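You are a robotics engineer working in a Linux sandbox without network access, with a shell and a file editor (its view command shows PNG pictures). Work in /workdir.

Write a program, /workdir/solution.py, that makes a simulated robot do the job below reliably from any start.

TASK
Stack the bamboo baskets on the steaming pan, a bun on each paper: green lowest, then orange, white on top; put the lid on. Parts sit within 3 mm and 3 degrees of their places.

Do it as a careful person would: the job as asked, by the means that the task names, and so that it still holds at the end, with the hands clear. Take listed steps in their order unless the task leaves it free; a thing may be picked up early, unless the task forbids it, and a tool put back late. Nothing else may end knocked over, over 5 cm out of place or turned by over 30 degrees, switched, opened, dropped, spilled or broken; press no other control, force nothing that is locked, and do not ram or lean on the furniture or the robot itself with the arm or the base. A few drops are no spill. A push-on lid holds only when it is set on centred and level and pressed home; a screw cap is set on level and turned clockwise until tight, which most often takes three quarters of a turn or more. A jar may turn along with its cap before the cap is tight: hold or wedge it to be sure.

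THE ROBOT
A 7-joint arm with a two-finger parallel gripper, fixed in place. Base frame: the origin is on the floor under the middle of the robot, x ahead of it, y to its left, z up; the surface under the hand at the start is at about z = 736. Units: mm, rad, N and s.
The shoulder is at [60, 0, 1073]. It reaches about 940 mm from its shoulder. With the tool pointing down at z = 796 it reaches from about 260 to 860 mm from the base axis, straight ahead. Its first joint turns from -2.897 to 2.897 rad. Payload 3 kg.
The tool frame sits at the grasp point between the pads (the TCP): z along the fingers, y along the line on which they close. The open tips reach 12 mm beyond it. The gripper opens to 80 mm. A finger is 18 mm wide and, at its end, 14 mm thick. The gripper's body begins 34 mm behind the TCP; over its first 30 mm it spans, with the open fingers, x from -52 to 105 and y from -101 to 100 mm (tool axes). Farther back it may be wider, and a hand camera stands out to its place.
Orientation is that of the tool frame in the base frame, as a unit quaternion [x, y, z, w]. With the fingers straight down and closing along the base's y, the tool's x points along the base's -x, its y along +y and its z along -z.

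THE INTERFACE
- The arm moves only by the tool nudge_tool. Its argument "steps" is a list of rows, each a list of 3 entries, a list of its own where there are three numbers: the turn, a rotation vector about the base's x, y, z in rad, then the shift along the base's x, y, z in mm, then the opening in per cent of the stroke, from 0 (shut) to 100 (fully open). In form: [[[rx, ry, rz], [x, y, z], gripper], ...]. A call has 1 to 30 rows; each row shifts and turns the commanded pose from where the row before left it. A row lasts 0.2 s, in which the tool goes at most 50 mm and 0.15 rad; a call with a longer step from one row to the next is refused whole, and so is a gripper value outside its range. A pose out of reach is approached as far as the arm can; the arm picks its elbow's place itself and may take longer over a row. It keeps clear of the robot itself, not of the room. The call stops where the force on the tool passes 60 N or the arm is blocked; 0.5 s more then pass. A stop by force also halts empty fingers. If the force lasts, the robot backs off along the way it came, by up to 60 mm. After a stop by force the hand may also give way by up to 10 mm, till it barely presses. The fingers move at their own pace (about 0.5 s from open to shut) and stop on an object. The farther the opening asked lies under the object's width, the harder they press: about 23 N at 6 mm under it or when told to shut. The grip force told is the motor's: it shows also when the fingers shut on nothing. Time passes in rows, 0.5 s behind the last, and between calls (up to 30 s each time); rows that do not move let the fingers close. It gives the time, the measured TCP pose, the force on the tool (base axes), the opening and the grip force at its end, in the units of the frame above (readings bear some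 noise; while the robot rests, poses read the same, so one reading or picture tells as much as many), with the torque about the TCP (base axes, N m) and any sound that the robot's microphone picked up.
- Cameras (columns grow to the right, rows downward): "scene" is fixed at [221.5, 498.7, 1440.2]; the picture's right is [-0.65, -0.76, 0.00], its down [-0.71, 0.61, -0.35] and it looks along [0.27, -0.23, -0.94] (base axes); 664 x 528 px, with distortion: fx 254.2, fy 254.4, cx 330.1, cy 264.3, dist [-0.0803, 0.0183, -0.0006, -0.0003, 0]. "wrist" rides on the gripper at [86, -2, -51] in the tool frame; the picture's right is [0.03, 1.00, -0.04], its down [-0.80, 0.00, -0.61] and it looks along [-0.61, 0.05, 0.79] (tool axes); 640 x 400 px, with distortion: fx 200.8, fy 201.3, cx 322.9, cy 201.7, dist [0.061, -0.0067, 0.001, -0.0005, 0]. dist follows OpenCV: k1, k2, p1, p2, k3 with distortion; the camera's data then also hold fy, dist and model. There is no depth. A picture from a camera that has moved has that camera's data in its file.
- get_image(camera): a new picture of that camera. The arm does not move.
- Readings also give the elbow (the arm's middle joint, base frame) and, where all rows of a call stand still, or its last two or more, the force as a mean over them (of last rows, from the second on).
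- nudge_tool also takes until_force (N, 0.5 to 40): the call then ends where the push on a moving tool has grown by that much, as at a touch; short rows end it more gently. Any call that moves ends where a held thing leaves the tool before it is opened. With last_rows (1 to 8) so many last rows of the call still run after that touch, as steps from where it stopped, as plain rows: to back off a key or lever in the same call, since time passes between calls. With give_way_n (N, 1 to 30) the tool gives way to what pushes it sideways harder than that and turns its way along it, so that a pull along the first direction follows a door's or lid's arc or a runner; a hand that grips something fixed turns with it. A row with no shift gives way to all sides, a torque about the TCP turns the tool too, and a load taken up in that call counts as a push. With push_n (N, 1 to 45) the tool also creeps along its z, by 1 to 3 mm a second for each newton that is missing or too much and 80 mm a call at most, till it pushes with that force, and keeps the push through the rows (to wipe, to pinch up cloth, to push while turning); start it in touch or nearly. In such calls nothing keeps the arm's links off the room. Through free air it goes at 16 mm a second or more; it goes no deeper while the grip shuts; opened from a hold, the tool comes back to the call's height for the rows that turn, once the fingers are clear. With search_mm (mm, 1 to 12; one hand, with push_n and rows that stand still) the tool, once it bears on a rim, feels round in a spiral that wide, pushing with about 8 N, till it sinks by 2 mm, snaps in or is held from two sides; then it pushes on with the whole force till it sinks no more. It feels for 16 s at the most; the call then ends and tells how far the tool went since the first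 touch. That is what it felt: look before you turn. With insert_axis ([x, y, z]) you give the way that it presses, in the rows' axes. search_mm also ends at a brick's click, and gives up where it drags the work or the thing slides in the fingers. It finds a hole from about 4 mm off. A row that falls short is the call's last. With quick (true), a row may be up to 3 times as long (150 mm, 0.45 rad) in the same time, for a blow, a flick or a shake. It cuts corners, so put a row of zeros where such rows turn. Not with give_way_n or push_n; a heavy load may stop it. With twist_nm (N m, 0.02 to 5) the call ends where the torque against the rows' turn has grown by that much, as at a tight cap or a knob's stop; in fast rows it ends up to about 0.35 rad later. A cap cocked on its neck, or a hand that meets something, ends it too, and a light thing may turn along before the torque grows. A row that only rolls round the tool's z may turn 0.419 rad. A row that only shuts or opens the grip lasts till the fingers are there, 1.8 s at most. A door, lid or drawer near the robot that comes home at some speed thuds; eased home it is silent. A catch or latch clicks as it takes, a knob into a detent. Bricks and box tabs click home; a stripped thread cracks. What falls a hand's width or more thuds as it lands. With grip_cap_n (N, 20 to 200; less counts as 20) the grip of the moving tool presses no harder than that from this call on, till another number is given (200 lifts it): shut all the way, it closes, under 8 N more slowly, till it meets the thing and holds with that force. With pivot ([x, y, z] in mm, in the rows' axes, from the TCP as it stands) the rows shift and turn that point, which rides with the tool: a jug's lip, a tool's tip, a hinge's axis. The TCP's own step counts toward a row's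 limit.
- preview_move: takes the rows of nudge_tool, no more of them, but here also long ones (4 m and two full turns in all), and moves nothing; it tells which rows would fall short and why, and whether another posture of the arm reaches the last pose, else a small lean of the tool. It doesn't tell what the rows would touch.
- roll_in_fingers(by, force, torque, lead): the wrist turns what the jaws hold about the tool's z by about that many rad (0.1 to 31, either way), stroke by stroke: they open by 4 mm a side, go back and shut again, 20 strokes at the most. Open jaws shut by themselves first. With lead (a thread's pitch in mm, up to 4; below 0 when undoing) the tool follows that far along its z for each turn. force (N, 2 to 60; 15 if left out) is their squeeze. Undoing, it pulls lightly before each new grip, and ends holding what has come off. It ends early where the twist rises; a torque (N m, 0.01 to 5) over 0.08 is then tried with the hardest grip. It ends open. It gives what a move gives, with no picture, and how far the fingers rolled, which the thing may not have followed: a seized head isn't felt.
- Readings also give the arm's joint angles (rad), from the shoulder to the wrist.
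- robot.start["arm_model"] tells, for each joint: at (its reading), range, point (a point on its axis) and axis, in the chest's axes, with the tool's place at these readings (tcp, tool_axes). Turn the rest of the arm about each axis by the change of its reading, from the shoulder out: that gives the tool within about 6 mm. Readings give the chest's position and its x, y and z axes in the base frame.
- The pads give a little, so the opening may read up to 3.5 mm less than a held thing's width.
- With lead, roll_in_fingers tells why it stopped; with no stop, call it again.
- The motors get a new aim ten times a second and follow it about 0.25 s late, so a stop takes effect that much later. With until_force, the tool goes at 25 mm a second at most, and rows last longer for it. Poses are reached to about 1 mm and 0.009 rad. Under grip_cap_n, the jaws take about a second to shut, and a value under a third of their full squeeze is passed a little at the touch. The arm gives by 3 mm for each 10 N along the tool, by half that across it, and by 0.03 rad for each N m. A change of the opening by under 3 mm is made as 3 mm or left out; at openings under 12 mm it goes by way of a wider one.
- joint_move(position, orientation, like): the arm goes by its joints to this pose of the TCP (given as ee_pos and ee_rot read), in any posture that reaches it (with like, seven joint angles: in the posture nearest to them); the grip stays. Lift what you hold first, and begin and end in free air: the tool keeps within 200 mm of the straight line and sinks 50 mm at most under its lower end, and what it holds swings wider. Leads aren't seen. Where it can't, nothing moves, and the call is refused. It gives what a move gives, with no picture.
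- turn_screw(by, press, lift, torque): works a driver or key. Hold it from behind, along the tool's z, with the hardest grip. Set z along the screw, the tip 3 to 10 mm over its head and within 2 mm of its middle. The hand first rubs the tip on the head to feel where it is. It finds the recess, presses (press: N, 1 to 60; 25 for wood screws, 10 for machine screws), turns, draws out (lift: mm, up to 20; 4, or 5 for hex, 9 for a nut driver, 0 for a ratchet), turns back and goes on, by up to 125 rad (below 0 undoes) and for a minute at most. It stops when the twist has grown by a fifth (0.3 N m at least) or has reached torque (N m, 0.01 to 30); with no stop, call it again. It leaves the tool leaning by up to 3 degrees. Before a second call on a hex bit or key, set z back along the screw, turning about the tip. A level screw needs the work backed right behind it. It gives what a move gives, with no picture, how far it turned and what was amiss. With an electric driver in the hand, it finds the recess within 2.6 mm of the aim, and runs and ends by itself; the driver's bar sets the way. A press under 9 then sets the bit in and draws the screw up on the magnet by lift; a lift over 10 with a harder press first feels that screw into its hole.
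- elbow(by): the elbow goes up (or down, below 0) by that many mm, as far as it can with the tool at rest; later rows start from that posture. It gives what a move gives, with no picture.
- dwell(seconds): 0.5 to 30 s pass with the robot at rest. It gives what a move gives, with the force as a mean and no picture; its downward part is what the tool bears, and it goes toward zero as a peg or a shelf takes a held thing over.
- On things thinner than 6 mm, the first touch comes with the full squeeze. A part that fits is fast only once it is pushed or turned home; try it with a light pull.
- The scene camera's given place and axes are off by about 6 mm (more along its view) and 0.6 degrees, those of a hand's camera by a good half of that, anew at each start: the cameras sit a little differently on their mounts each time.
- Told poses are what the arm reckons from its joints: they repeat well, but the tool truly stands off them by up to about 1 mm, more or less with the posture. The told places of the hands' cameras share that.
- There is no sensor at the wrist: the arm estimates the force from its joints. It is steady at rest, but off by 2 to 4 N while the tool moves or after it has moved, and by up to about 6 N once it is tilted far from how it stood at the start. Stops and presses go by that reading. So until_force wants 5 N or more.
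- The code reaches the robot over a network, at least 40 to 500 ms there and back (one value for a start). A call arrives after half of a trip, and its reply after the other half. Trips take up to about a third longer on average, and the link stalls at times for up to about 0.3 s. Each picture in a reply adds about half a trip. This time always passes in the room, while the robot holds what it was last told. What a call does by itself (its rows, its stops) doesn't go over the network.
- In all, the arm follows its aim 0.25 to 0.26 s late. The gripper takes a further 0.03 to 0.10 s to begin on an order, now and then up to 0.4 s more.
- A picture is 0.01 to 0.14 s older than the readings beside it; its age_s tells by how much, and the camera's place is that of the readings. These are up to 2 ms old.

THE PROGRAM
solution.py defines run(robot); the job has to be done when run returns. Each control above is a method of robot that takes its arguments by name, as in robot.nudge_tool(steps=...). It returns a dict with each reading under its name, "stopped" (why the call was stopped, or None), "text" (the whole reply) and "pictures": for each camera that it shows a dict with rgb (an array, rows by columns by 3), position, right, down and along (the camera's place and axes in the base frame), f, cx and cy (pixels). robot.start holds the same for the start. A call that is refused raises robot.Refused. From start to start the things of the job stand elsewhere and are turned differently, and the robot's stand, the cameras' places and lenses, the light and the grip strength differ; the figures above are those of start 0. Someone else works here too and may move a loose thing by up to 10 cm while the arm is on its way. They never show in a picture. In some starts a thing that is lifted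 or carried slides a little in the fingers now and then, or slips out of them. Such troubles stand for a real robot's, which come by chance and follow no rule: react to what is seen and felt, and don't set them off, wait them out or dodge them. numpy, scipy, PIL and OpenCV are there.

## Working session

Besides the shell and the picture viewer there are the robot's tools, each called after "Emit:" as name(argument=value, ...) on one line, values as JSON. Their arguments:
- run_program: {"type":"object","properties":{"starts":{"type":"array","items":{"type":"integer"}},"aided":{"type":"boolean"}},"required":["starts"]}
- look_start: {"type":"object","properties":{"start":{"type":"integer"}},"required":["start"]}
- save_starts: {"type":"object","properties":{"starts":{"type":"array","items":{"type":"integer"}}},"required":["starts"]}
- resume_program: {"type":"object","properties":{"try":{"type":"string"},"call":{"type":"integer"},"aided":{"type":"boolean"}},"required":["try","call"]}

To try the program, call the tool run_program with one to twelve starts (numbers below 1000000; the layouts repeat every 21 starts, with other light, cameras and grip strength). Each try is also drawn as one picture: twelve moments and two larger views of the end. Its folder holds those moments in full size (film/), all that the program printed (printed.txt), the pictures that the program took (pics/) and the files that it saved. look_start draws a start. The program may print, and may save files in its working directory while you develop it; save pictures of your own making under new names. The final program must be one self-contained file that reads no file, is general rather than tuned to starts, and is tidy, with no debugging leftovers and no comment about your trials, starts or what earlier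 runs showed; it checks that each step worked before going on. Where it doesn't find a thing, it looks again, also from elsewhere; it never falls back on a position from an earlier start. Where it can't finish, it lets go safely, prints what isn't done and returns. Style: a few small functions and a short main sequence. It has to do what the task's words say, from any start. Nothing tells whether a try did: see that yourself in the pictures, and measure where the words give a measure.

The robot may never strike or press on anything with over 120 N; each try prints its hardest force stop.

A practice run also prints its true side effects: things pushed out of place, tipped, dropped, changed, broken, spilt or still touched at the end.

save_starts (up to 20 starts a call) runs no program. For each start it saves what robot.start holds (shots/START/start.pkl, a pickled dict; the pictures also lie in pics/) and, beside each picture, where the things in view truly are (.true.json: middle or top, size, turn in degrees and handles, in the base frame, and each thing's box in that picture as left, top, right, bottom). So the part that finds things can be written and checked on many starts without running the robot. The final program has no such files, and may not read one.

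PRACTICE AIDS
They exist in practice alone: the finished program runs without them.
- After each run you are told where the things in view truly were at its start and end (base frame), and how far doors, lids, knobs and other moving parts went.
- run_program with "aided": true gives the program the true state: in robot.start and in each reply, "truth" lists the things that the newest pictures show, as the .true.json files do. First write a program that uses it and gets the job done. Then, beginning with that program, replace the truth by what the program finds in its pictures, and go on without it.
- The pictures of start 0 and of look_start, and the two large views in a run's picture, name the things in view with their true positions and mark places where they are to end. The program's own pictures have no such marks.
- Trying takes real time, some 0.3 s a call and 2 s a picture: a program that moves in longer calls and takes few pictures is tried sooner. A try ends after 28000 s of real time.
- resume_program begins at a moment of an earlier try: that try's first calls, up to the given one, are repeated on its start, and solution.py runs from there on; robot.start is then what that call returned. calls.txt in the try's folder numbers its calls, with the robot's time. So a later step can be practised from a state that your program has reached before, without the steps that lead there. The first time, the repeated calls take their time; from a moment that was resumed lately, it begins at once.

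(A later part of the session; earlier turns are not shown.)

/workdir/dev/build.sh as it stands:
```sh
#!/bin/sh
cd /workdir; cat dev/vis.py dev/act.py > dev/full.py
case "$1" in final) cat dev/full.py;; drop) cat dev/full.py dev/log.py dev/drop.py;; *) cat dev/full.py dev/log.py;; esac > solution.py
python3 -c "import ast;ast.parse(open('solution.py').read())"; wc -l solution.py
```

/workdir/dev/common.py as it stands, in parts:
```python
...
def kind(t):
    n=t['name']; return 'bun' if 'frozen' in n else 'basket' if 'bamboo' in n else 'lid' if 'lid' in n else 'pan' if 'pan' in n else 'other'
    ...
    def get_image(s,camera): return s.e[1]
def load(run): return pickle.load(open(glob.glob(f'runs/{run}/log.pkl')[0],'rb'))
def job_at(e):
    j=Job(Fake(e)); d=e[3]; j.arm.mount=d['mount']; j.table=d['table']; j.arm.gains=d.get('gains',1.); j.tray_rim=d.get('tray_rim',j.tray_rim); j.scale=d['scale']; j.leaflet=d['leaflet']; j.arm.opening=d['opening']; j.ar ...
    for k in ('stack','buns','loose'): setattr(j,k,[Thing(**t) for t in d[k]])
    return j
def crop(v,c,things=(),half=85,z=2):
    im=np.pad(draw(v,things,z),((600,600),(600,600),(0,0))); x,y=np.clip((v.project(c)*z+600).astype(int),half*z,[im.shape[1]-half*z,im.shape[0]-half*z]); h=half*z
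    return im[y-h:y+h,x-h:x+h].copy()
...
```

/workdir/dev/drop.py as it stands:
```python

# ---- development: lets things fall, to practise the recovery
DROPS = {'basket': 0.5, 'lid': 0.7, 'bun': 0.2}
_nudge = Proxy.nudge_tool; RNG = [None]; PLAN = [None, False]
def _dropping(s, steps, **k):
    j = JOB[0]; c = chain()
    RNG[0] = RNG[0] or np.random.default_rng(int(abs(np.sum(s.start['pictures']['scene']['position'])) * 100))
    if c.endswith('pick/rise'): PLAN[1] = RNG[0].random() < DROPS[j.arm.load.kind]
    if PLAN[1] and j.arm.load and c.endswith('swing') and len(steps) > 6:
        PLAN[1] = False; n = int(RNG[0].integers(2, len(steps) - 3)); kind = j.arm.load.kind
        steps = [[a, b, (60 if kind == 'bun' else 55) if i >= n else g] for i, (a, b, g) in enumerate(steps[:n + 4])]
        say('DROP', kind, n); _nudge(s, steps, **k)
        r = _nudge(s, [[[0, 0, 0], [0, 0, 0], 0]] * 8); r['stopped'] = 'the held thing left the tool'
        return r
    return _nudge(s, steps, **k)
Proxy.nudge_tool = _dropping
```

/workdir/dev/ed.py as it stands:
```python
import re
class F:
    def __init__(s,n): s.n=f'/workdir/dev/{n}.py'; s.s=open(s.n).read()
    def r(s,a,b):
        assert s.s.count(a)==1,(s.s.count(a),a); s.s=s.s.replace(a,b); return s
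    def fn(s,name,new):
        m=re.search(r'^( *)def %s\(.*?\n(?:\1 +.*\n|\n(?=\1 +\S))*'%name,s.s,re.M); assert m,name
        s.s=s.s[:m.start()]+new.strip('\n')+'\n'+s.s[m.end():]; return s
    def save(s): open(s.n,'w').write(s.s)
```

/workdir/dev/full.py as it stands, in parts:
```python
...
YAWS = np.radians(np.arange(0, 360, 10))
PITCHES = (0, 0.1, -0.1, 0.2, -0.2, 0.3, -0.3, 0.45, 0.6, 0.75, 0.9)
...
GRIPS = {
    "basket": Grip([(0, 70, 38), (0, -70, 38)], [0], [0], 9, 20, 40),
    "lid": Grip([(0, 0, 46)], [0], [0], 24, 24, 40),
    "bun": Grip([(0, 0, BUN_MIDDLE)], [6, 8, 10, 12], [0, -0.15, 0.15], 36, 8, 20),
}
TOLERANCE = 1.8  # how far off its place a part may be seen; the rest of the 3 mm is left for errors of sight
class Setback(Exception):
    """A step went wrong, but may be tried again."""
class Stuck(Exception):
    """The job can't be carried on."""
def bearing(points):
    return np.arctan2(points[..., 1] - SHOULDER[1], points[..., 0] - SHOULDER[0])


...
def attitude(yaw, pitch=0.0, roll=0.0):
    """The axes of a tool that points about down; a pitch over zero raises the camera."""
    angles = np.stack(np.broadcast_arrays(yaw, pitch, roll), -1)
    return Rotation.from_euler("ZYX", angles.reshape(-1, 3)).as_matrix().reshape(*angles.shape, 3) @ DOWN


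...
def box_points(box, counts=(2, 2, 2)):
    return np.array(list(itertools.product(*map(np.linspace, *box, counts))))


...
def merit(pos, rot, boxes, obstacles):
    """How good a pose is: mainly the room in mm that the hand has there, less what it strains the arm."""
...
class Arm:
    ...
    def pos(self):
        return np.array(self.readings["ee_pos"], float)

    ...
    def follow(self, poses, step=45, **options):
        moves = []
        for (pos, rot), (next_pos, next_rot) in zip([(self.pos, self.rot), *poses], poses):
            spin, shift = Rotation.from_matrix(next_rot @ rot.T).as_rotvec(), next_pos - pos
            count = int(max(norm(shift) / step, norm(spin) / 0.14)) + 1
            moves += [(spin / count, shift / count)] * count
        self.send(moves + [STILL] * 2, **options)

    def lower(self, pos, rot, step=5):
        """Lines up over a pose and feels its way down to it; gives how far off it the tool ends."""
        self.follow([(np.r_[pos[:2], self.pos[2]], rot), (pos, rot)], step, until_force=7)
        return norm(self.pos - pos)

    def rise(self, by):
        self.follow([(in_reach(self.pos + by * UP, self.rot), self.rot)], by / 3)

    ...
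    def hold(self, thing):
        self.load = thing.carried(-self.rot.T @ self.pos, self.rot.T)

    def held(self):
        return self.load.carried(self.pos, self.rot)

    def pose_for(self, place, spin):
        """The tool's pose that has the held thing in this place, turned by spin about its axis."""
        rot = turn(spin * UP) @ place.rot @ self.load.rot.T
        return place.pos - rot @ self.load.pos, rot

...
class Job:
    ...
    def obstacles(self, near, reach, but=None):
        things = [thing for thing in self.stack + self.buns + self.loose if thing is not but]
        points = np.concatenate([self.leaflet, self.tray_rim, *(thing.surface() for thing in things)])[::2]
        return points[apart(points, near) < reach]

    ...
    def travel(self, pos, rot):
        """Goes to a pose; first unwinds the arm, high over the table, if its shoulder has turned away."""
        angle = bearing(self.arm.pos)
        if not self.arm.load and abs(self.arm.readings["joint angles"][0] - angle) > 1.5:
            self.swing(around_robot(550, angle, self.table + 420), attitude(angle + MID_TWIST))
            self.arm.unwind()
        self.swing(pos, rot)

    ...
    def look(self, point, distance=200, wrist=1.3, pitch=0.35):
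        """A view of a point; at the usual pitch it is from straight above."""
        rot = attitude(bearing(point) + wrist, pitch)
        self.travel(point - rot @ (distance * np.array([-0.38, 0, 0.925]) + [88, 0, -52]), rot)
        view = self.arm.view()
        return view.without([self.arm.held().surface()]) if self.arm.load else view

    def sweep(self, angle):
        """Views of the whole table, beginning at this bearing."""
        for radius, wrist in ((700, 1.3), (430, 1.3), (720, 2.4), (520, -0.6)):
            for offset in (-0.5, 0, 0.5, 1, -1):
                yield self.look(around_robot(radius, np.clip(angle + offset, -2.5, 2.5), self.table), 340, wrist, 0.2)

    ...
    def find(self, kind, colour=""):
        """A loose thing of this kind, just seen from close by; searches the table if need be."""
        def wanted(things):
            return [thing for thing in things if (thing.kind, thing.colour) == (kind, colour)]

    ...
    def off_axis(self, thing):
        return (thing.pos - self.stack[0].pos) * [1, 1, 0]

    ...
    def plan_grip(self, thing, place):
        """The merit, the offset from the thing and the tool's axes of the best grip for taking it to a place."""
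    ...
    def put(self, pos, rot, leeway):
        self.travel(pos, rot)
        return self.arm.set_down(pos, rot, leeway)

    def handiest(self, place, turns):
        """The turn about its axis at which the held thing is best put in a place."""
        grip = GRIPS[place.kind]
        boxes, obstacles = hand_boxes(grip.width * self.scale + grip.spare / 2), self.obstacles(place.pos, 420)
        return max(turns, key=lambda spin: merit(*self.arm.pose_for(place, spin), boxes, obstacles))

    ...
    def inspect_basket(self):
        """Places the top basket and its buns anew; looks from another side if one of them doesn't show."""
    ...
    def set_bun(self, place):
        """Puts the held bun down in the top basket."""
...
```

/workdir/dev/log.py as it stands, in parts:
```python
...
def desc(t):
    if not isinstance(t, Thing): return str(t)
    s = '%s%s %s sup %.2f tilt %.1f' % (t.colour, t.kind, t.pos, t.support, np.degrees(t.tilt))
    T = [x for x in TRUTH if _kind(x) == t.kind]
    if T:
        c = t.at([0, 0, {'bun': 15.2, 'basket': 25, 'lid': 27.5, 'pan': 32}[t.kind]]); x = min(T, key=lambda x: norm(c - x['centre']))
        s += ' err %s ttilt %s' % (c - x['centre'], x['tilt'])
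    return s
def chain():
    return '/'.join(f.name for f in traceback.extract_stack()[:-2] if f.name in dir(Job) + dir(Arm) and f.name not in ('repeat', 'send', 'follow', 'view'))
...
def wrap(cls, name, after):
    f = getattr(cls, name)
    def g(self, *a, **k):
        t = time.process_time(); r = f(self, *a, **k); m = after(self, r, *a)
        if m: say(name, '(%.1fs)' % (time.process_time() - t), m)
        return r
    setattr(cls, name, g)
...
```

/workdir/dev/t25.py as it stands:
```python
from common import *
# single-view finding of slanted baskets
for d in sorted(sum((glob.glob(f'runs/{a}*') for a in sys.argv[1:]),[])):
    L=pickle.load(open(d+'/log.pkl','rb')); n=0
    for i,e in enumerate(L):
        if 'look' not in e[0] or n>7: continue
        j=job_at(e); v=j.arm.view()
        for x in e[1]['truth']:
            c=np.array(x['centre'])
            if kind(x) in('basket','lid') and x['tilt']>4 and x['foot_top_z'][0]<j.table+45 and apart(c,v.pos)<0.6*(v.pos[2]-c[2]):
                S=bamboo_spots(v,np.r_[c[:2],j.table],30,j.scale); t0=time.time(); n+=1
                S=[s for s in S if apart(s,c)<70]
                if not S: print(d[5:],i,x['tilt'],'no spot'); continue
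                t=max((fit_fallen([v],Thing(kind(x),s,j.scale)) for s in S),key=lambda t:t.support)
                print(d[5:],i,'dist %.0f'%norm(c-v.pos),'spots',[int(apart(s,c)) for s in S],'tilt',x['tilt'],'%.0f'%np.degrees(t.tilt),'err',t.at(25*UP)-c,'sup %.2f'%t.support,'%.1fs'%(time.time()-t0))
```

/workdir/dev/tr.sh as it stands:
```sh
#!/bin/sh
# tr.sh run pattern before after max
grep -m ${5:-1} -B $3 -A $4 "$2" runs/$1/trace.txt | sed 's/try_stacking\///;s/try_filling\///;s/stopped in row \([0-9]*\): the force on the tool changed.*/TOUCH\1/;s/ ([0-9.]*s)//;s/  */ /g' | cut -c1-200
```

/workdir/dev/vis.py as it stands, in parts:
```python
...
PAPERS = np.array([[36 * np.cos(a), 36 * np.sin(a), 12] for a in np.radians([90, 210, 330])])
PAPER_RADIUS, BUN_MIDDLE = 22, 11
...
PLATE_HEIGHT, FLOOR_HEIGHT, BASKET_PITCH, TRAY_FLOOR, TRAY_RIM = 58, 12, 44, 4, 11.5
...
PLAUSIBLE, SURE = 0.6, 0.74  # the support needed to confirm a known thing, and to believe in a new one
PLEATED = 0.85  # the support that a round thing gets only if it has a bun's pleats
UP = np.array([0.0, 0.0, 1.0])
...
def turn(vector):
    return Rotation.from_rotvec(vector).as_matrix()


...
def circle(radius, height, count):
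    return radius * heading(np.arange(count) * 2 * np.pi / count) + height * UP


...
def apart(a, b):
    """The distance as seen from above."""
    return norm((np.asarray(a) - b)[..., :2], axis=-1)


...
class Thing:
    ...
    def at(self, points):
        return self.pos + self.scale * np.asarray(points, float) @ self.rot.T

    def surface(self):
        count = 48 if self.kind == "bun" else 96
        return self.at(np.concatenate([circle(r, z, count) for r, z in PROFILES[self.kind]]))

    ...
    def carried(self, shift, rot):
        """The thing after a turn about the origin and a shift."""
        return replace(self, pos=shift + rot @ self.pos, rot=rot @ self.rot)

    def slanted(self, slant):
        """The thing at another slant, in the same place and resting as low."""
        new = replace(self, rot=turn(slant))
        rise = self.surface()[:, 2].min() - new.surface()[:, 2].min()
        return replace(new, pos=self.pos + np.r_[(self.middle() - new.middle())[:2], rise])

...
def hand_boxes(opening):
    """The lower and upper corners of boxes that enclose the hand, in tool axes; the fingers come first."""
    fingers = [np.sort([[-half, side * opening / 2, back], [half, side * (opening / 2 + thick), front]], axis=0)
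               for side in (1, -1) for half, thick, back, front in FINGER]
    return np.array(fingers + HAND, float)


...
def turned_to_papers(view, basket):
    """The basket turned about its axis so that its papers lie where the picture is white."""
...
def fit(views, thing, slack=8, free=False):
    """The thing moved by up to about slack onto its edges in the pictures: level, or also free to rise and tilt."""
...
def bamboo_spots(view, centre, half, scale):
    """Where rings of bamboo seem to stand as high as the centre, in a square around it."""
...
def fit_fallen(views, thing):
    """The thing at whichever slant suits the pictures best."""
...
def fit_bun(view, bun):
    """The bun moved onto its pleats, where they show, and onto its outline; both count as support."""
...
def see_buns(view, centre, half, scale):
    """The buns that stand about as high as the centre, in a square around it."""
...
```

```bash
cd /workdir && python3 - <<'E'
import sys; sys.path.insert(0,'dev')
from ed import F
f=F('vis')
f.fn('fit_fallen','''def fit_fallen(views, thing):
    """The thing at whichever slant suits the pictures best."""
    angles, slack = ((1.1, 1.6, 2.3), 5) if thing.kind == "bun" else ((0.25, 0.55, 0.85), 25)
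    guesses = [thing.slanted(slant) for angle in angles for slant in circle(angle, 0, 8)]
    guesses += [thing, thing.slanted(0 * UP), replace(thing, pos=thing.pos + 1.6 * slack * UP)]
    for share, keep in ((1, 12), (0.6, 4), (0.3, 1)):
        if thing.kind == "basket":
            guesses = [turned_to_papers(views[0], guess) for guess in guesses]
        fits = [fit(views, guess, share * slack, free=True) for guess in guesses]
        guesses = sorted(fits, key=lambda guess: -guess.support)[:keep]
    return guesses[0]
''')
f.r('''    def overlaps(self, other):''','''    def is_upright(self):
        return norm(self.slant()) < 0.25

    def overlaps(self, other):''').save()

f=F('act')
f.r('''        self.load = None  # the thing held, in tool axes
''','''        self.load = None  # the thing held, in tool axes
        self.lost = None  # the thing that has slipped out, where it was last held
''')
f.r('''            lost = "left the tool" in str(self.readings["stopped"])
            if self.load and (lost or self.readings["width"] < 0.4 * GRIPS[self.load.kind].width):
                kind, self.load, self.opening = self.load.kind, None, 40
                raise Setback(f"the {kind} slipped out of the fingers")
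''','''            gone = "left the tool" in str(self.readings["stopped"])
            if self.load and (gone or self.readings["width"] < 0.4 * GRIPS[self.load.kind].width):
                self.lost, self.load, self.opening = self.held(), None, 40
                raise Setback(f"the {self.lost.kind} slipped out of the fingers")
''')
f.fn('lower','''    def lower(self, pos, rot, step=5, via=()):
        """Lines up over a pose, or over a point on the way, and feels down to it; gives how far off the tool ends."""
        way = [*via, pos]
        self.follow([(point, rot) for point in [np.r_[way[0][:2], self.pos[2]], *way]], step, until_force=7)
        return norm(self.pos - pos)
''')
f.r('''        self.load = thing.carried(-self.rot.T @ self.pos, self.rot.T)''','''        self.load, self.lost = thing.carried(-self.rot.T @ self.pos, self.rot.T), None''')
f.r('''        self.taken_at = None
''','''        self.source = None  # where the last thing stood when it was taken
''')
f.r('''    def see_top(self, view):''','''    def examine(self, thing):
        """A thing that may lie at any slant, as three close views show it."""
        distance = 140 if thing.kind == "bun" else 250
        views = [self.look(thing.middle(), distance, *pose) for pose in ((1.3, 0.35), (2.4, -0.3), (0.3, -0.3))]
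        return fit_fallen(views, thing)

    def find_fallen(self):
        """The thing that has slipped out of the fingers, however it lies; else None."""
        lost, self.arm.lost = self.arm.lost, None
        below, known = np.r_[lost.pos[:2], self.table], [thing.pos for thing in self.stack + self.buns + self.loose]
        for view in itertools.chain([self.look(below, 340)], itertools.islice(self.sweep(bearing(below)), 10)):
            area = np.r_[view.pos[:2], self.table], 260, self.scale
            if lost.kind == "bun":
                guesses = [bun for bun in see_buns(view, *area) if bun.colour == lost.colour]
            else:
                guesses = [fit_fallen([view], Thing(lost.kind, foot, self.scale)) for foot in bamboo_spots(view, *area)]
            for guess in sorted(guesses, key=lambda guess: apart(guess.pos, below)):
                if guess.support > 0.45 and apart(known, guess.pos).min() > 10:
                    thing = self.examine(guess)
                    if thing.support > PLAUSIBLE and apart(known, thing.pos).min() > 10:
                        return thing
                    known.append(guess.pos)
        return None

    def see_top(self, view):''')
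f.r('''        search = self.sweep(bearing(self.stack[0].pos))
''','''        if self.arm.lost and wanted([self.arm.lost]) and (thing := self.find_fallen()):
            return thing
        search = self.sweep(bearing(self.stack[0].pos))
''')
f.fn('plan_grip','''    def plan_grip(self, thing, place):
        """The merit, the offset from the thing and the tool's axes of the best grip for standing it in a place."""
        grip, slant, floor = GRIPS[thing.kind], turn(thing.slant()), thing.surface()[:, 2].min() - thing.pos[2]
        wide, narrow = (hand_boxes(grip.width * self.scale + share * grip.spare) for share in (1, 0.5))
        here, there = (self.obstacles(t.pos, 420, thing) for t in (thing, place))
        best = (-np.inf, None, None)
        corners = np.concatenate([box_points(box) for box in wide])
        for pitch, roll, middle, standoff in itertools.product(PITCHES, grip.rolls, grip.points, grip.standoffs):
            lean = attitude(0, pitch, roll)
            point = self.scale * (middle - standoff * lean[:, 2])
            cost = 2 * abs(pitch) + 4 * abs(roll) + 0.15 * (standoff - grip.standoffs[0])
            if (corners @ lean[2]).min() + point[2] < 2 or 12 - cost < best[0]:
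                continue
            poses = [(turn(yaw * UP) @ point, rot) for yaw, rot in zip(YAWS, attitude(YAWS, pitch, roll))]
            at_place = max(merit(place.pos + offset, rot, narrow, there) for offset, rot in poses)
            for offset, rot in ((slant @ offset, slant @ rot) for offset, rot in poses):
                failures = sum(norm(thing.pos + offset - p) < 15 and norm(rot - r) < 0.5 for p, r in self.bad_grips)
                value = merit(thing.pos + offset, rot, wide, here) + at_place - cost - 2 * failures
                if value > best[0] and (corners @ rot[2]).min() + offset[2] > floor + 0.9:
                    best = (value, offset, rot)
        return best
''')
f.fn('pick','''    def pick(self, thing, place):
        value, offset, rot = self.plan_grip(thing, place)
        if value < -10:
            raise Stuck(f"the hand can't get at the {thing.kind}")
        grip, upright = GRIPS[thing.kind], thing.is_upright()
        above = thing.pos + offset + 40 * (UP if upright else -rot[:, 2])
        self.arm.opening = grip.width * self.scale + grip.spare
        self.travel(above, rot)
        self.bad_grips.append((thing.pos + offset, rot))
        if self.arm.pos[2] > above[2] + 40 and self.arm.lower(above + 10 * UP, rot) > 3:
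            raise Setback(f"the hand met something above the {thing.kind}")
        seen = self.confirm(thing) if upright else thing
        if self.arm.lower(seen.pos + offset, rot, via=[] if upright else [above]) > 2.5:
            raise Setback(f"the hand met something beside the {thing.kind}")
        if abs(self.arm.grip(0, grip_cap_n=grip.force) - grip.width * self.scale) > 4:
            self.arm.grip(grip.width * self.scale + grip.spare)
            raise Setback(f"the fingers missed the {thing.kind}")
        self.bad_grips.pop()
        self.arm.hold(replace(seen, pos=seen.pos + rot[:, 1] * (rot[:, 1] @ (self.arm.pos - offset - seen.pos))))
        self.loose = [other for other in self.loose if other is not thing]
        self.source = seen if upright else self.source
        self.lift()

    def lift(self):
        """Lifts the held thing a little; first draws it out from under the pan's flange, if it lies there."""
        thing, pan = self.arm.held(), self.stack[0]
        overlap = (FLANGE_RADIUS + 3) * self.scale - apart(thing.surface(), pan.pos).min()
        if overlap > 0 and thing.surface()[:, 2].max() < pan.at(PLATE_HEIGHT * UP)[2]:
            away = self.off_axis(thing) / norm(self.off_axis(thing))
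            self.arm.follow([(self.arm.pos + overlap * away + 3 * UP, self.arm.rot)], 5)
        self.arm.rise(12)
''')
f.r('''    def pick(self, thing, place):''','''    def confirm(self, thing):
        """The thing as it stands just before the fingers go down to it."""
        seen = fit_bun(self.arm.view(), thing) if thing.kind == "bun" else fit([self.arm.view()], thing, 4)
        if seen.support < PLAUSIBLE or apart(seen.pos, thing.pos) > 5:
            raise Setback(f"the {thing.kind} is not where it was")
        return seen if thing.kind == "bun" else thing

    def pick(self, thing, place):''')
f.r('''    def try_filling(self, colour):''','''    def roll_up(self, bun):
        """Turns a tipped bun upright, or as far that way as the hand can, and sets it back where it came from."""
        place = replace(self.source, pos=self.source.pos + 5 * UP)
        for most in (1.2, 0.9, 0.6, 0.3):
            rot = turn(bun.slant() * min(most / norm(bun.slant()), 1))
            stand_in = replace(bun, pos=bun.middle() - BUN_MIDDLE * self.scale * rot[:, 2], rot=rot)
            if self.plan_grip(stand_in, place)[0] > 2:
                break
        self.pick(stand_in, place)
        self.put(*self.arm.pose_for(place, self.handiest(place, YAWS)), np.inf)
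        self.arm.lost = place

    def try_filling(self, colour):''')
f.fn('try_filling','''    def try_filling(self, colour):
        """One round of filling the top basket; tells whether a bun was found on each paper."""
        self.inspect_basket()
        if any(bun.colour != colour for bun in self.buns):
            raise Setback(f"a bun in the basket doesn't look {colour}")
        papers = self.stack[-1].at(PAPERS) - self.off_axis(self.stack[-1]) / 3
        strays = [bun for bun in self.buns if apart(papers, bun.pos).min() > TOLERANCE or bun.support < PLEATED]
        if len(self.buns) == len(papers) and not strays:
            return True
        stray = strays[0] if strays and not self.arm.load else None
        self.buns = [bun for bun in self.buns if bun is not stray]
        free = [paper for paper in papers if all(apart(paper, bun.pos) > 25 for bun in self.buns)]
        if not free:
            raise Setback("no paper is free")
        place = Thing("bun", min(free, key=lambda paper: apart(paper, stray.pos)) if stray else free[0], self.scale)
        if not self.arm.load:
            bun = self.examine(stray) if stray and stray.support < PLEATED else stray or self.find("bun", colour)
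            if not bun.is_upright():
                return self.roll_up(bun)
            self.pick(bun, place)
        self.set_bun(place)
        return False
''')
f.r('''self.put(*self.taken_at, np.inf)''','''self.put(*self.arm.pose_for(self.source, self.handiest(self.source, YAWS)), np.inf)''').save()
F('vis').r('PAPER_RADIUS, BUN_MIDDLE = 22, 11','FLANGE_RADIUS, PAPER_RADIUS, BUN_MIDDLE = 85.6, 22, 11').save()
F('log').r('''wrap(Arm, 'hold',''','''wrap(Job, 'examine', lambda s, r, t: '%s FROM %s' % (desc(r), desc(t)))
wrap(Job, 'find_fallen', lambda s, r, *a: desc(r))
wrap(Arm, 'hold',''').save()
F('drop').r('''(60 if kind == 'bun' else 55) if''','''(60 if kind == 'bun' else 100) if''').r('''        r = _nudge(s, [[[0, 0, 0], [0, 0, 0], 0]] * 8)''','''        r = _nudge(s, [[[0, 0, 0], [0, 0, 0], 100]] * 3 + [[[0, 0, 0], [0, 0, 0], 0]] * 3)''').r("{'basket': 0.5, 'lid': 0.7, 'bun': 0.2}","{'basket': 0.5, 'lid': 0.7, 'bun': 0.35}").r("if c.endswith('pick/rise'): PLAN[1] =","if c.endswith('lift/rise'): PLAN[1] = 'roll_up' not in c and").save()
E
dev/build.sh drop; python3 dev/t25.py 018_start2 014_start47; cat runs/014*/trace.txt runs/013*/trace.txt | grep "^      [a-z]*bun" | grep -o "sup [0-9.]*" | sort | uniq -c | head -8 | xargs;  cat runs/018*/trace.txt | grep "^      [a-z]*bun" | grep -v "ttilt [0-3] " | grep -o "sup [0-9.]*" | xargs
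```

```text
1170 solution.py
014_start47 24 dist 181 spots [42, 34, 19] tilt 8 7 err [  1.46  -1.49 -12.14] sup 0.62 2.8s
014_start47 55 dist 290 spots [46] tilt 8 0 err [-32.94 -25.22 -43.28] sup 0.67 0.9s
014_start47 71 dist 179 spots [46, 27, 28] tilt 8 8 err [ 0.4  -0.02  0.15] sup 0.91 3.0s
018_start25 25 dist 253 spots [14] tilt 32 30 err [-4.5   0.92 -5.84] sup 0.83 0.9s
018_start25 27 dist 315 spots [22] tilt 32 32 err [-13.92  -3.29  -5.04] sup 0.53 1.0s
018_start25 28 dist 205 spots [14] tilt 32 32 err [-1.6  -0.91  0.28] sup 0.80 1.0s
018_start25 51 dist 318 spots [6] tilt 24 15 err [-2.76 -0.03 -8.5 ] sup 0.54 0.9s
018_start25 54 24 no spot
018_start25 54 dist 305 spots [6, 63] tilt 11 12 err [-2.01 -0.27  0.01] sup 0.98 1.9s
018_start25 64 dist 294 spots [6, 65] tilt 11 12 err [-2.09  0.43  0.18] sup 0.96 1.9s
018_start29 44 dist 233 spots [15] tilt 22 15 err [ -4.72   1.34 -12.31] sup 0.68 0.9s
1 sup 0.91 1 sup 0.92 1 sup 0.94 1 sup 0.96 1 sup 0.98 3 sup 0.99 1 sup 1.00 4 sup 1.01
```

Emit:
run_program(starts=[21,25,26,32,33,34], aided=true)

```text
start 21: the program ran to its end; ended at 516 s after 192 calls; force stops 0; side effects: none; picture: runs/019_start21/film.png
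truly, at the start (base frame, mm): steaming pan middle [524.0, 388.0, 767.0], turned 53.0 degrees; small bamboo basket middle [410.0, 536.0, 760.0], turned -28.0 degrees; frozen green bun middle [782.0, 202.0, 755.0], turned -146.0 degrees; frozen green bun middle [725.0, 158.0, 755.0], turned 35.0 degrees; frozen green bun middle [714.0, 291.0, 755.0], turned -96.0 degrees; small bamboo basket middle [484.0, 770.0, 760.0], turned -6.0 degrees; frozen orange bun middle [627.0, 252.0, 755.0], turned 129.0 degrees; frozen orange bun middle [608.0, 182.0, 755.0], turned 16.0 degrees; frozen orange bun middle [789.0, 287.0, 755.0], turned -51.0 degrees; small bamboo basket middle [637.0, 587.0, 760.0], turned 10.0 degrees; frozen white bun middle [697.0, 230.0, 755.0], turned 20.0 degrees; frozen white bun middle [665.0, 190.0, 755.0], turned 66.0 degrees; frozen white bun middle [664.0, 301.0, 755.0], turned -109.0 degrees; woven basket lid middle [203.0, 636.0, 763.0], turned -23.0 degrees
truly, at the end (base frame, mm): steaming pan middle [524.0, 388.0, 767.0], turned 53.0 degrees; small bamboo basket middle [406.0, 535.0, 760.0], turned -27.0 degrees; frozen green bun middle [519.0, 353.0, 819.0], turned 133.0 degrees; frozen green bun middle [555.0, 402.0, 819.0], turned -34.0 degrees; frozen green bun middle [846.0, 384.0, 756.0], turned -38.0 degrees; small bamboo basket middle [524.0, 389.0, 817.0], turned 53.0 degrees; frozen orange bun middle [627.0, 252.0, 755.0], turned 129.0 degrees; frozen orange bun middle [608.0, 182.0, 755.0], turned 16.0 degrees; frozen orange bun middle [799.0, 276.0, 755.0], turned -61.0 degrees; small bamboo basket middle [642.0, 585.0, 760.0], turned 11.0 degrees; frozen white bun middle [697.0, 230.0, 755.0], turned 20.0 degrees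; frozen white bun middle [665.0, 190.0, 755.0], turned 66.0 degrees; frozen white bun middle [664.0, 301.0, 755.0], turned -109.0 degrees; woven basket lid middle [203.0, 636.0, 763.0], turned -23.0 degrees
Trying again: the basket slipped out of the fingers.
Trying again: the bun slipped out of the fingers.
Stopped, as no green bun was found. Not done: the green buns, the basket for the orange buns, the orange buns, the basket for the white buns, the white buns, the lid.

start 25: the program ran to its end; ended at 1125 s after 419 calls; force stops 0; side effects: none; picture: runs/019_start25/film.png
truly, at the start (base frame, mm): steaming pan middle [495.0, 469.0, 774.0], turned 165.0 degrees; small bamboo basket middle [304.0, 580.0, 768.0], turned -34.0 degrees; frozen green bun middle [792.0, 319.0, 762.0], turned -168.0 degrees; frozen green bun middle [746.0, 262.0, 762.0], turned -132.0 degrees; frozen green bun middle [743.0, 358.0, 762.0], turned 80.0 degrees; small bamboo basket middle [579.0, 713.0, 768.0], turned -11.0 degrees; frozen orange bun middle [698.0, 399.0, 762.0], turned -115.0 degrees; frozen orange bun middle [663.0, 365.0, 762.0], turned 162.0 degrees; frozen orange bun middle [654.0, 302.0, 762.0], turned 40.0 degrees; small bamboo basket middle [118.0, 786.0, 768.0], turned -125.0 degrees; frozen white bun middle [745.0, 429.0, 762.0], turned -168.0 degrees; frozen white bun middle [793.0, 390.0, 762.0], turned -67.0 degrees; frozen white bun middle [811.0, 263.0, 762.0], turned 73.0 degrees; woven basket lid middle [386.0, 763.0, 770.0], turned -56.0 degrees; soup bun tray middle [741.0, 342.0, 749.0], turned -10.0 degrees
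truly, at the end (base frame, mm): steaming pan middle [496.0, 469.0, 774.0], turned 165.0 degrees; small bamboo basket middle [497.0, 469.0, 912.0], turned -74.0 degrees; small bamboo basket middle [495.0, 470.0, 869.0], turned -74.0 degrees; frozen orange bun middle [529.0, 479.0, 871.0], turned -8.0 degrees; small bamboo basket middle [495.0, 469.0, 825.0], turned 165.0 degrees; frozen white bun middle [488.0, 435.0, 915.0], turned 2.0 degrees; frozen white bun middle [531.0, 479.0, 915.0], turned -56.0 degrees; frozen white bun middle [817.0, 234.0, 761.0], turned -116.0 degrees; woven basket lid middle [399.0, 768.0, 770.0], turned -56.0 degrees
Trying again: the basket slipped out of the fingers.
Trying again: the basket slipped out of the fingers.
Trying again: the basket slipped out of the fingers.
Trying again: the basket slipped out of the fingers.
Trying again: the bun slipped out of the fingers.
Trying again: the bun slipped out of the fingers.
Trying again: the bun slipped out of the fingers.
Trying again: the hand met something beside the bun.
Trying again: the hand met something beside the bun.
Stopped, as no white bun was found. Not done: the white buns, the lid.

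start 26: the program ran to its end; ended at 482 s after 200 calls; force stops 0; side effects: none; picture: runs/019_start26/film.png
truly, at the start (base frame, mm): steaming pan middle [544.0, 393.0, 763.0], turned -15.0 degrees; small bamboo basket middle [288.0, 414.0, 756.0], turned 33.0 degrees; frozen green bun middle [686.0, 203.0, 751.0], turned 101.0 degrees; frozen green bun middle [697.0, 77.0, 751.0], turned -106.0 degrees; frozen green bun middle [635.0, 127.0, 751.0], turned -136.0 degrees; small bamboo basket middle [665.0, 606.0, 756.0], turned -148.0 degrees; frozen orange bun middle [591.0, 156.0, 751.0], turned -110.0 degrees; frozen orange bun middle [631.0, 198.0, 751.0], turned -162.0 degrees; frozen orange bun middle [715.0, 244.0, 751.0], turned 112.0 degrees; small bamboo basket middle [103.0, 592.0, 756.0], turned -35.0 degrees; frozen white bun middle [745.0, 206.0, 751.0], turned 102.0 degrees; frozen white bun middle [722.0, 143.0, 751.0], turned 85.0 degrees; frozen white bun middle [673.0, 270.0, 751.0], turned -17.0 degrees; woven basket lid middle [345.0, 696.0, 758.0], turned -24.0 degrees
truly, at the end (base frame, mm): steaming pan middle [544.0, 393.0, 763.0], turned -15.0 degrees; small bamboo basket middle [288.0, 414.0, 756.0], turned 33.0 degrees; frozen green bun middle [576.0, 407.0, 813.0], turned 126.0 degrees; frozen green bun middle [519.0, 418.0, 814.0], turned -7.0 degrees; frozen green bun middle [533.0, 360.0, 814.0], turned -112.0 degrees; small bamboo basket middle [665.0, 606.0, 756.0], turned -148.0 degrees; frozen orange bun middle [591.0, 156.0, 751.0], turned -110.0 degrees; frozen orange bun middle [632.0, 198.0, 751.0], turned -162.0 degrees; frozen orange bun middle [715.0, 244.0, 751.0], turned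 112.0 degrees; small bamboo basket middle [543.0, 394.0, 811.0], turned -75.0 degrees; frozen white bun middle [745.0, 206.0, 751.0], turned 102.0 degrees; frozen white bun middle [722.0, 143.0, 751.0], turned 85.0 degrees; frozen white bun middle [673.0, 270.0, 751.0], turned -17.0 degrees; woven basket lid middle [345.0, 696.0, 758.0], turned -24.0 degrees
Trying again: the bun slipped out of the fingers.
Trying again: the bun slipped out of the fingers.
Trying again: the bun is not where it was.
Stopped, as no green bun was found. Not done: the green buns, the basket for the orange buns, the orange buns, the basket for the white buns, the white buns, the lid.

start 32: the program ran to its end; ended at 572 s after 235 calls; force stops 0; side effects: none; picture: runs/019_start32/film.png
truly, at the start (base frame, mm): steaming pan middle [488.0, 411.0, 764.0], turned -37.0 degrees; small bamboo basket middle [395.0, 725.0, 757.0], turned -43.0 degrees; frozen green bun middle [671.0, 287.0, 752.0], turned 52.0 degrees; frozen green bun middle [706.0, 159.0, 752.0], turned -131.0 degrees; frozen green bun middle [759.0, 191.0, 752.0], turned -2.0 degrees; small bamboo basket middle [604.0, 593.0, 757.0], turned -44.0 degrees; frozen orange bun middle [642.0, 97.0, 752.0], turned 64.0 degrees; frozen orange bun middle [767.0, 137.0, 752.0], turned -57.0 degrees; frozen orange bun middle [734.0, 257.0, 752.0], turned -32.0 degrees; small bamboo basket middle [206.0, 636.0, 757.0], turned 27.0 degrees; frozen white bun middle [637.0, 185.0, 752.0], turned 12.0 degrees; frozen white bun middle [624.0, 236.0, 752.0], turned -164.0 degrees; frozen white bun middle [703.0, 210.0, 752.0], turned 112.0 degrees; woven basket lid middle [301.0, 492.0, 759.0], turned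 -75.0 degrees
truly, at the end (base frame, mm): steaming pan middle [488.0, 411.0, 764.0], turned -37.0 degrees; small bamboo basket middle [395.0, 725.0, 757.0], turned -43.0 degrees; frozen green bun middle [502.0, 381.0, 814.0], turned 64.0 degrees; frozen green bun middle [508.0, 437.0, 814.0], turned 123.0 degrees; frozen green bun middle [798.0, 161.0, 751.0], turned 124.0 degrees; small bamboo basket middle [489.0, 411.0, 811.0], turned -36.0 degrees; frozen orange bun middle [642.0, 97.0, 752.0], turned 64.0 degrees; frozen orange bun middle [767.0, 137.0, 752.0], turned -57.0 degrees; frozen orange bun middle [734.0, 258.0, 752.0], turned -33.0 degrees; small bamboo basket middle [206.0, 636.0, 757.0], turned 27.0 degrees; frozen white bun middle [637.0, 185.0, 752.0], turned 12.0 degrees; frozen white bun middle [624.0, 236.0, 752.0], turned -164.0 degrees; frozen white bun middle [703.0, 210.0, 752.0], turned 112.0 degrees; woven basket lid middle [301.0, 492.0, 759.0], turned -75.0 degrees
Trying again: the bun slipped out of the fingers.
Trying again: the hand met something beside the bun.
Trying again: the bun slipped out of the fingers.
Stopped, as no green bun was found. Not done: the green buns, the basket for the orange buns, the orange buns, the basket for the white buns, the white buns, the lid.

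start 33: the program ran to its end; ended at 1195 s after 475 calls; force stops 0; side effects: none; picture: runs/019_start33/film.png
truly, at the start (base frame, mm): steaming pan middle [443.0, 459.0, 771.0], turned -106.0 degrees; small bamboo basket middle [241.0, 561.0, 764.0], turned -48.0 degrees; frozen green bun middle [635.0, 366.0, 758.0], turned 153.0 degrees; frozen green bun middle [680.0, 285.0, 758.0], turned -103.0 degrees; frozen green bun middle [702.0, 352.0, 758.0], turned 113.0 degrees; small bamboo basket middle [369.0, 752.0, 764.0], turned -18.0 degrees; frozen orange bun middle [742.0, 265.0, 758.0], turned -77.0 degrees; frozen orange bun middle [754.0, 340.0, 758.0], turned -60.0 degrees; frozen orange bun middle [792.0, 372.0, 758.0], turned -47.0 degrees; small bamboo basket middle [595.0, 694.0, 764.0], turned -42.0 degrees; frozen white bun middle [613.0, 321.0, 758.0], turned -47.0 degrees; frozen white bun middle [703.0, 426.0, 758.0], turned 168.0 degrees; frozen white bun middle [634.0, 423.0, 758.0], turned -131.0 degrees; woven basket lid middle [86.0, 647.0, 766.0], turned -41.0 degrees
truly, at the end (base frame, mm): steaming pan middle [443.0, 459.0, 771.0], turned -106.0 degrees; small bamboo basket middle [443.0, 459.0, 911.0], turned -47.0 degrees; small bamboo basket middle [443.0, 459.0, 867.0], turned -46.0 degrees; frozen orange bun middle [452.0, 423.0, 869.0], turned -157.0 degrees; frozen orange bun middle [470.0, 483.0, 869.0], turned -50.0 degrees; small bamboo basket middle [442.0, 459.0, 822.0], turned -46.0 degrees; frozen white bun middle [451.0, 424.0, 914.0], turned -14.0 degrees; frozen white bun middle [469.0, 482.0, 914.0], turned 119.0 degrees; woven basket lid middle [86.0, 647.0, 766.0], turned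 -41.0 degrees
Trying again: the basket slipped out of the fingers.
Trying again: the bun is not where it was.
Trying again: the bun slipped out of the fingers.
Trying again: the bun slipped out of the fingers.
Trying again: the bun slipped out of the fingers.
Trying again: the hand met something beside the bun.
Trying again: the bun slipped out of the fingers.
Trying again: the bun slipped out of the fingers.
Trying again: the bun slipped out of the fingers.
Trying again: the hand met something above the bun.
Trying again: the bun slipped out of the fingers.
Trying again: the bun slipped out of the fingers.
Stopped, as no white bun was found. Not done: the white buns, the lid.

start 34: the program ran to its end; ended at 1070 s after 401 calls; force stops 0; side effects: none; picture: runs/019_start34/film.png
truly, at the start (base frame, mm): steaming pan middle [573.0, 264.0, 767.0], turned -41.0 degrees; small bamboo basket middle [445.0, 413.0, 760.0], turned 140.0 degrees; frozen green bun middle [816.0, 119.0, 753.0], turned 82.0 degrees; frozen green bun middle [777.0, 177.0, 753.0], turned 165.0 degrees; frozen green bun middle [799.0, 31.0, 753.0], turned 94.0 degrees; small bamboo basket middle [740.0, 482.0, 760.0], turned -56.0 degrees; frozen orange bun middle [690.0, 36.0, 753.0], turned -154.0 degrees; frozen orange bun middle [760.0, 95.0, 753.0], turned 36.0 degrees; frozen orange bun middle [753.0, -30.0, 753.0], turned 78.0 degrees; small bamboo basket middle [263.0, 522.0, 760.0], turned 49.0 degrees; frozen white bun middle [857.0, 75.0, 753.0], turned 135.0 degrees; frozen white bun middle [708.0, 102.0, 753.0], turned 120.0 degrees; frozen white bun middle [641.0, 64.0, 753.0], turned -20.0 degrees; woven basket lid middle [574.0, 642.0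, 762.0], turned -37.0 degrees; soup bun tray middle [753.0, 66.0, 739.0], turned -51.0 degrees
truly, at the end (base frame, mm): steaming pan middle [573.0, 264.0, 767.0], turned -41.0 degrees; small bamboo basket middle [572.0, 264.0, 867.0], turned 79.0 degrees; small bamboo basket middle [573.0, 263.0, 821.0], turned -42.0 degrees; frozen orange bun middle [512.0, 71.0, 750.0], turned -72.0 degrees; frozen orange bun middle [760.0, 95.0, 753.0], turned 36.0 degrees; frozen orange bun middle [581.0, 230.0, 875.0], turned 142.0 degrees; small bamboo basket middle [789.0, 305.0, 812.0], turned -133.0 degrees; frozen white bun middle [858.0, 75.0, 753.0], turned 135.0 degrees; frozen white bun middle [708.0, 102.0, 753.0], turned 120.0 degrees; frozen white bun middle [641.0, 64.0, 753.0], turned -20.0 degrees; woven basket lid middle [574.0, 642.0, 762.0], turned -37.0 degrees; soup bun tray middle [754.0, 66.0, 739.0], turned -52.0 degrees; steamer leaflet middle [1011.0, 264.0, 867.0], turned -51.0 degrees
Trying again: the bun slipped out of the fingers.
Trying again: the basket slipped out of the fingers.
Trying again: the bun slipped out of the fingers.
Trying again: the bun slipped out of the fingers.
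Trying again: the bun is not where it was.
Trying again: the bun slipped out of the fingers.
Trying again: the bun met something above its paper.
Trying again: the bun met something above its paper.
Trying again: the bun met something above its paper.
Trying again: the bun met something above its paper.
Trying again: the bun met something above its paper.
Trying again: the bun met something above its paper.
Trying again: the bun met something above its paper.
Trying again: the bun met something above its paper.
Trying again: the bun met something above its paper.
Trying again: the bun met something above its paper.
Trying again: the bun met something above its paper.
Stopped, as too many tries failed. Not done: the orange buns, the basket for the white buns, the white buns, the lid.
```

```bash
cd /workdir && for d in runs/019*; do echo $d; grep "DROP\|^examine\|STUCK\|find_fallen.*None" $d/trace.txt | sed 's/ FROM.* sup \([0-9.]*\).*/ from \1/; s/  */ /g' | cut -c1-150; done
```

```text
runs/019_start21
DROP basket 7
examine (2.1s) basket [549.4 595.4 764.7] sup 0.96 tilt 23.4 err [-0.3 0.7 0.3] ttilt 24 from 0.55
DROP bun 7
examine (1.1s) greenbun [541.2 415.4 750.8] sup 0.46 tilt 62.8 err [-13.8 0.1 -61.3] ttilt 0 from 0.67
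find_fallen (17.4s) None
STUCK no green bun was found
runs/019_start25
DROP basket 7
examine (2.3s) basket [318.5 735.5 757.3] sup 0.95 tilt 11.4 err [-1.9 -0.7 -0.5] ttilt 11 from 0.62
DROP basket 10
examine (2.1s) basket [370.8 541.2 795.2] sup 0.94 tilt 3.3 err [-1.5 -0.1 -0.1] ttilt 4 from 0.96
DROP basket 7
examine (2.5s) basket [375.2 586.2 779.8] sup 0.88 tilt 31.8 err [-0.8 0.5 -1.2] ttilt 31 from 0.94
DROP basket 8
examine (2.5s) basket [618.2 536.3 773.1] sup 0.96 tilt 24.4 err [-0.9 0.3 0.5] ttilt 24 from 0.94
DROP bun 9
examine (0.9s) orangebun [590. 364.2 743. ] sup 0.97 tilt 0.3 err [-1. 1.3 0. ] ttilt 0 from 1.11
DROP bun 3
examine (1.0s) orangebun [693. 404.2 747.2] sup 0.82 tilt 1.3 err [-0.7 1.2 0.2] ttilt 0 from 1.16
DROP bun 14
examine (0.9s) whitebun [813.1 406.9 745.1] sup 0.64 tilt 0.8 err [-1. 1.7 -1.9] ttilt 0 from 1.08
STUCK no white bun was found
runs/019_start26
DROP bun 5
examine (1.0s) greenbun [436.8 205. 733.4] sup 0.74 tilt 1.2 err [ 0.1 -0.1 0.9] ttilt 0 from 1.08
DROP bun 3
examine (1.2s) greenbun [671.7 228. 744.4] sup 0.70 tilt 2.7 err [-1.6 2.2 8.9] ttilt 141 from 0.78
examine (1.0s) greenbun [575.5 404.4 808. ] sup 0.77 tilt 1.2 err [-0.2 -2.5 9.5] ttilt 141 from 0.82
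STUCK no green bun was found
runs/019_start32
DROP bun 2
examine (1.1s) greenbun [754.4 166. 743.1] sup 0.45 tilt 63.0 err [11.3 2.7 -2.4] ttilt 126 from 0.75
examine (1.1s) greenbun [726.6 176.5 760.1] sup 0.76 tilt 132.1 err [-0.9 0.6 -1.4] ttilt 126 from 0.72
examine (1.1s) greenbun [732.3 165.2 761.5] sup 0.76 tilt 132.6 err [ 0.5 -1.2 -0.1] ttilt 126 from 0.78
DROP bun 5
examine (1.0s) greenbun [667. 246.4 738. ] sup 0.90 tilt 2.4 err [-0.2 -0.2 0.2] ttilt 0 from 1.02
STUCK no green bun was found
runs/019_start33
DROP basket 2
examine (2.3s) basket [596.4 658.4 738.6] sup 0.95 tilt 0.3 err [-0.7 -0.5 -0.1] ttilt 0 from 0.95
DROP bun 4
examine (1.0s) greenbun [609.8 360.3 742.8] sup 0.85 tilt 0.6 err [-0. 0.3 0.1] ttilt 0 from 1.00
DROP bun 2
examine (1.0s) greenbun [601.3 356.3 742.9] sup 0.86 tilt 0.2 err [0.3 0.4 0.3] ttilt 0 from 1.05
DROP bun 13
DROP bun 5
DROP bun 9
examine (1.2s) greenbun [446.3 418.9 757.3] sup 0.47 tilt 91.5 err [-15.6 -15.9 -68.1] ttilt 0 from 0.75
examine (1.0s) greenbun [378.6 465.3 761.6] sup 0.46 tilt 91.0 err [-18.6 7.2 -63.7] ttilt 0 from 0.73
examine (1.2s) greenbun [568.1 426. 738.7] sup 0.91 tilt 0.7 err [ 0.2 -0.1 0. ] ttilt 0 from 1.12
DROP bun 13
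examine (0.9s) whitebun [538.9 415.2 738.6] sup 1.00 tilt 0.7 err [-0.1 -0. -0. ] ttilt 0 from 1.12
DROP bun 9
examine (0.9s) whitebun [528.5 371.3 738.8] sup 0.99 tilt 0.9 err [-0.4 0.1 0.2] ttilt 0 from 0.90
DROP bun 10
STUCK no white bun was found
runs/019_start34
DROP bun 7
examine (1.0s) greenbun [831.7 273.1 734.3] sup 0.78 tilt 1.5 err [ 0.7 -0.3 0.4] ttilt 0 from 1.02
DROP basket 19
examine (2.6s) basket [574.2 262.1 794.6] sup 0.82 tilt 0.6 err [0.1 0.4 0. ] ttilt 0 from 0.67
examine (2.2s) basket [520.7 296.3 783.6] sup 0.18 tilt 26.9 err [-65. 36.6 -13.8] ttilt 0 from 0.45
examine (2.4s) basket [510.5 285.3 763. ] sup 0.22 tilt 26.2 err [-73.4 29.6 -34.3] ttilt 0 from 0.48
examine (2.2s) basket [779.8 343.7 791.9] sup 0.12 tilt 45.0 err [ 4.1 25.5 -1.4] ttilt 90 from 0.50
examine (2.2s) basket [509.2 313.2 805.5] sup 0.15 tilt 39.3 err [-62.2 67.8 4.9] ttilt 0 from 0.56
examine (2.0s) basket [573.7 643.1 706.7] sup 0.62 tilt 0.9 err [128.5 229.7 -26.8] ttilt 0 from 0.50
examine (2.0s) basket [574.6 261.9 794.9] sup 0.83 tilt 1.0 err [0.3 0.3 0.3] ttilt 0 from 0.61
examine (2.0s) basket [614.2 313.8 763.8] sup 0.17 tilt 27.0 err [ 48. 61. -33.6] ttilt 0 from 0.61
examine (2.1s) basket [444.9 413.9 733.6] sup 0.88 tilt 1.0 err [-0.2 0.4 0.1] ttilt 0 from 0.62
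examine (1.9s) basket [574.8 261.9 794.9] sup 0.85 tilt 0.5 err [ 0.5 -0. 0.3] ttilt 0 from 0.64
examine (2.0s) basket [626.9 297.9 763.6] sup 0.15 tilt 24.5 err [ 63.8 36.4 -33.3] ttilt 0 from 0.47
find_fallen (55.2s) None
DROP bun 9
examine (1.0s) orangebun [679.4 128.3 738.3] sup 0.87 tilt 0.2 err [0.4 0.3 1.4] ttilt 0 from 1.07
DROP bun 9
examine (0.9s) orangebun [659.3 156.5 740.4] sup 0.86 tilt 0.2 err [ 2.3 -2.5 1.5] ttilt 35 from 0.82
DROP bun 15
examine (0.9s) orangebun [679.6 177.4 741.3] sup 0.85 tilt 0.6 err [ 1.4 -3.6 2.4] ttilt 51 from 0.80
STUCK too many tries failed
```

```bash
cd /workdir && cat > dev/t26.py <<'E'
from common import *
# gathers the three-view sets of buns
S=[]
for d in sorted(sum((glob.glob(f'runs/{a}*') for a in sys.argv[1:]),[])):
    L=pickle.load(open(d+'/log.pkl','rb')); I=[i for i,e in enumerate(L) if 'examine' in e[0] and 'filling' in e[0]]
    for k in range(0,len(I)-2,3):
        js=[job_at(L[i]) for i in I[k:k+3]]; vs=[j.arm.view() for j in js]
        aim=vs[0].pos+js[0].arm.rot@(140*np.array([-.38,0,.925]))
        T=[x for x in L[I[k]][1]['truth'] if kind(x)=='bun']
        x=min(T,key=lambda x:norm(aim-x['centre']))
        if norm(aim-x['centre'])<40: S.append((f'{d[5:8]}_{d[14:]}:{I[k]}',vs,x,js[0].scale,js[0].table))
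pickle.dump(S,open('dev/bunsets.pkl','wb')); print([(s[0],s[2]['tilt']) for s in S])
ims=[]
for n,vs,x,sc,tab in [s for s in S if s[2]['tilt']>10][:8]+[s for s in S if s[2]['tilt']<10][2:4]:
    c=np.array(x['centre']); t=fit_fallen(vs,Thing('bun',c-15*sc*UP,sc))
    ims+=[cv2.putText(crop(v,c,[t],35,3),f"{n} {x['tilt']}",(3,12),0,.45,(255,255,0)) for v in vs]
save(ims,cols=6)
E
python3 dev/t26.py 019; dev/tr.sh 019_start33 "DROP bun 10" 0 14 | cut -c1-170
```

```text
[('019_21:44', 0), ('019_26:33', 0), ('019_26:43', 141), ('019_26:51', 141), ('019_32:35', 126), ('019_32:40', 126), ('019_32:45', 126), ('019_32:57', 0), ('019_33:66', 0), ('019_33:69', 0)]
DROP bun 10
 #383 t910 set_bun/travel/swing n14 [411. 466.6 975.9] miss [ 0.3 -0. 0.3] 0.003 F [ 2.8 1.2 -1.7] w 48.0 0.1 
 #384 t912 set_bun/travel/swing n6 [411.1 466.6 975.9] miss [0.1 0. 0. ] 0.000 F [ 2.8 1.2 -1.6] w 0.0 15.7 
SETBACK the bun slipped out of the fingers
 #385 t915 inspect_basket/look/travel/swing n10 [409.3 505.9 988.7] miss [-0.5 -0.2 -0.1] 0.002 F [ 3. 1.5 -0.3] w 40.0 0.1 
 #386 PIC 129 inspect_basket/look
see_top basket [442.7 458.4 885.8] sup 0.91 tilt 0.0 err [-0.3 -0.6 0.1] ttilt 0 diff [-0.1 0.1]
inspect_basket 
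 whitebun [440. 447.7 897.9] sup 1.12 tilt 0.0 err [ 0. 0.7 -0.7] ttilt 0 off 27.0
 whitebun [468.2 482.5 897.9] sup 1.08 tilt 0.0 err [-0.8 0.5 -0.7] ttilt 0 off 1.3
plan_grip whitebun [440. 447.7 897.9] sup 1.12 tilt 0.0 err [ 0. 0.7 -0.7] ttilt 0 value 7.6 twist 0.35 pitch/roll [0.2, 0.0] stretch 546
 #387 t922 pick/travel/swing n11 [441. 450.2 967.9] miss [ 0.2 0.2 -0.1] 0.008 F [ 0.7 2.2 -0.2] w 44.2 0.1 
 #388 PIC 130 pick/confirm
 #389 t925 pick/lower n13 [440.7 449.4 920.9] miss [-0. 0.1 -0. ] 0.006 F [ 2.2 1.9 -0.4] w 44.2 0.1 
 #390 t926 pick/grip n1 [440.9 449.1 921.1] miss [ 0.2 -0.3 0.2] 0.005 F [ 2.3 2. -0.2] w 35.8 19.5 
```

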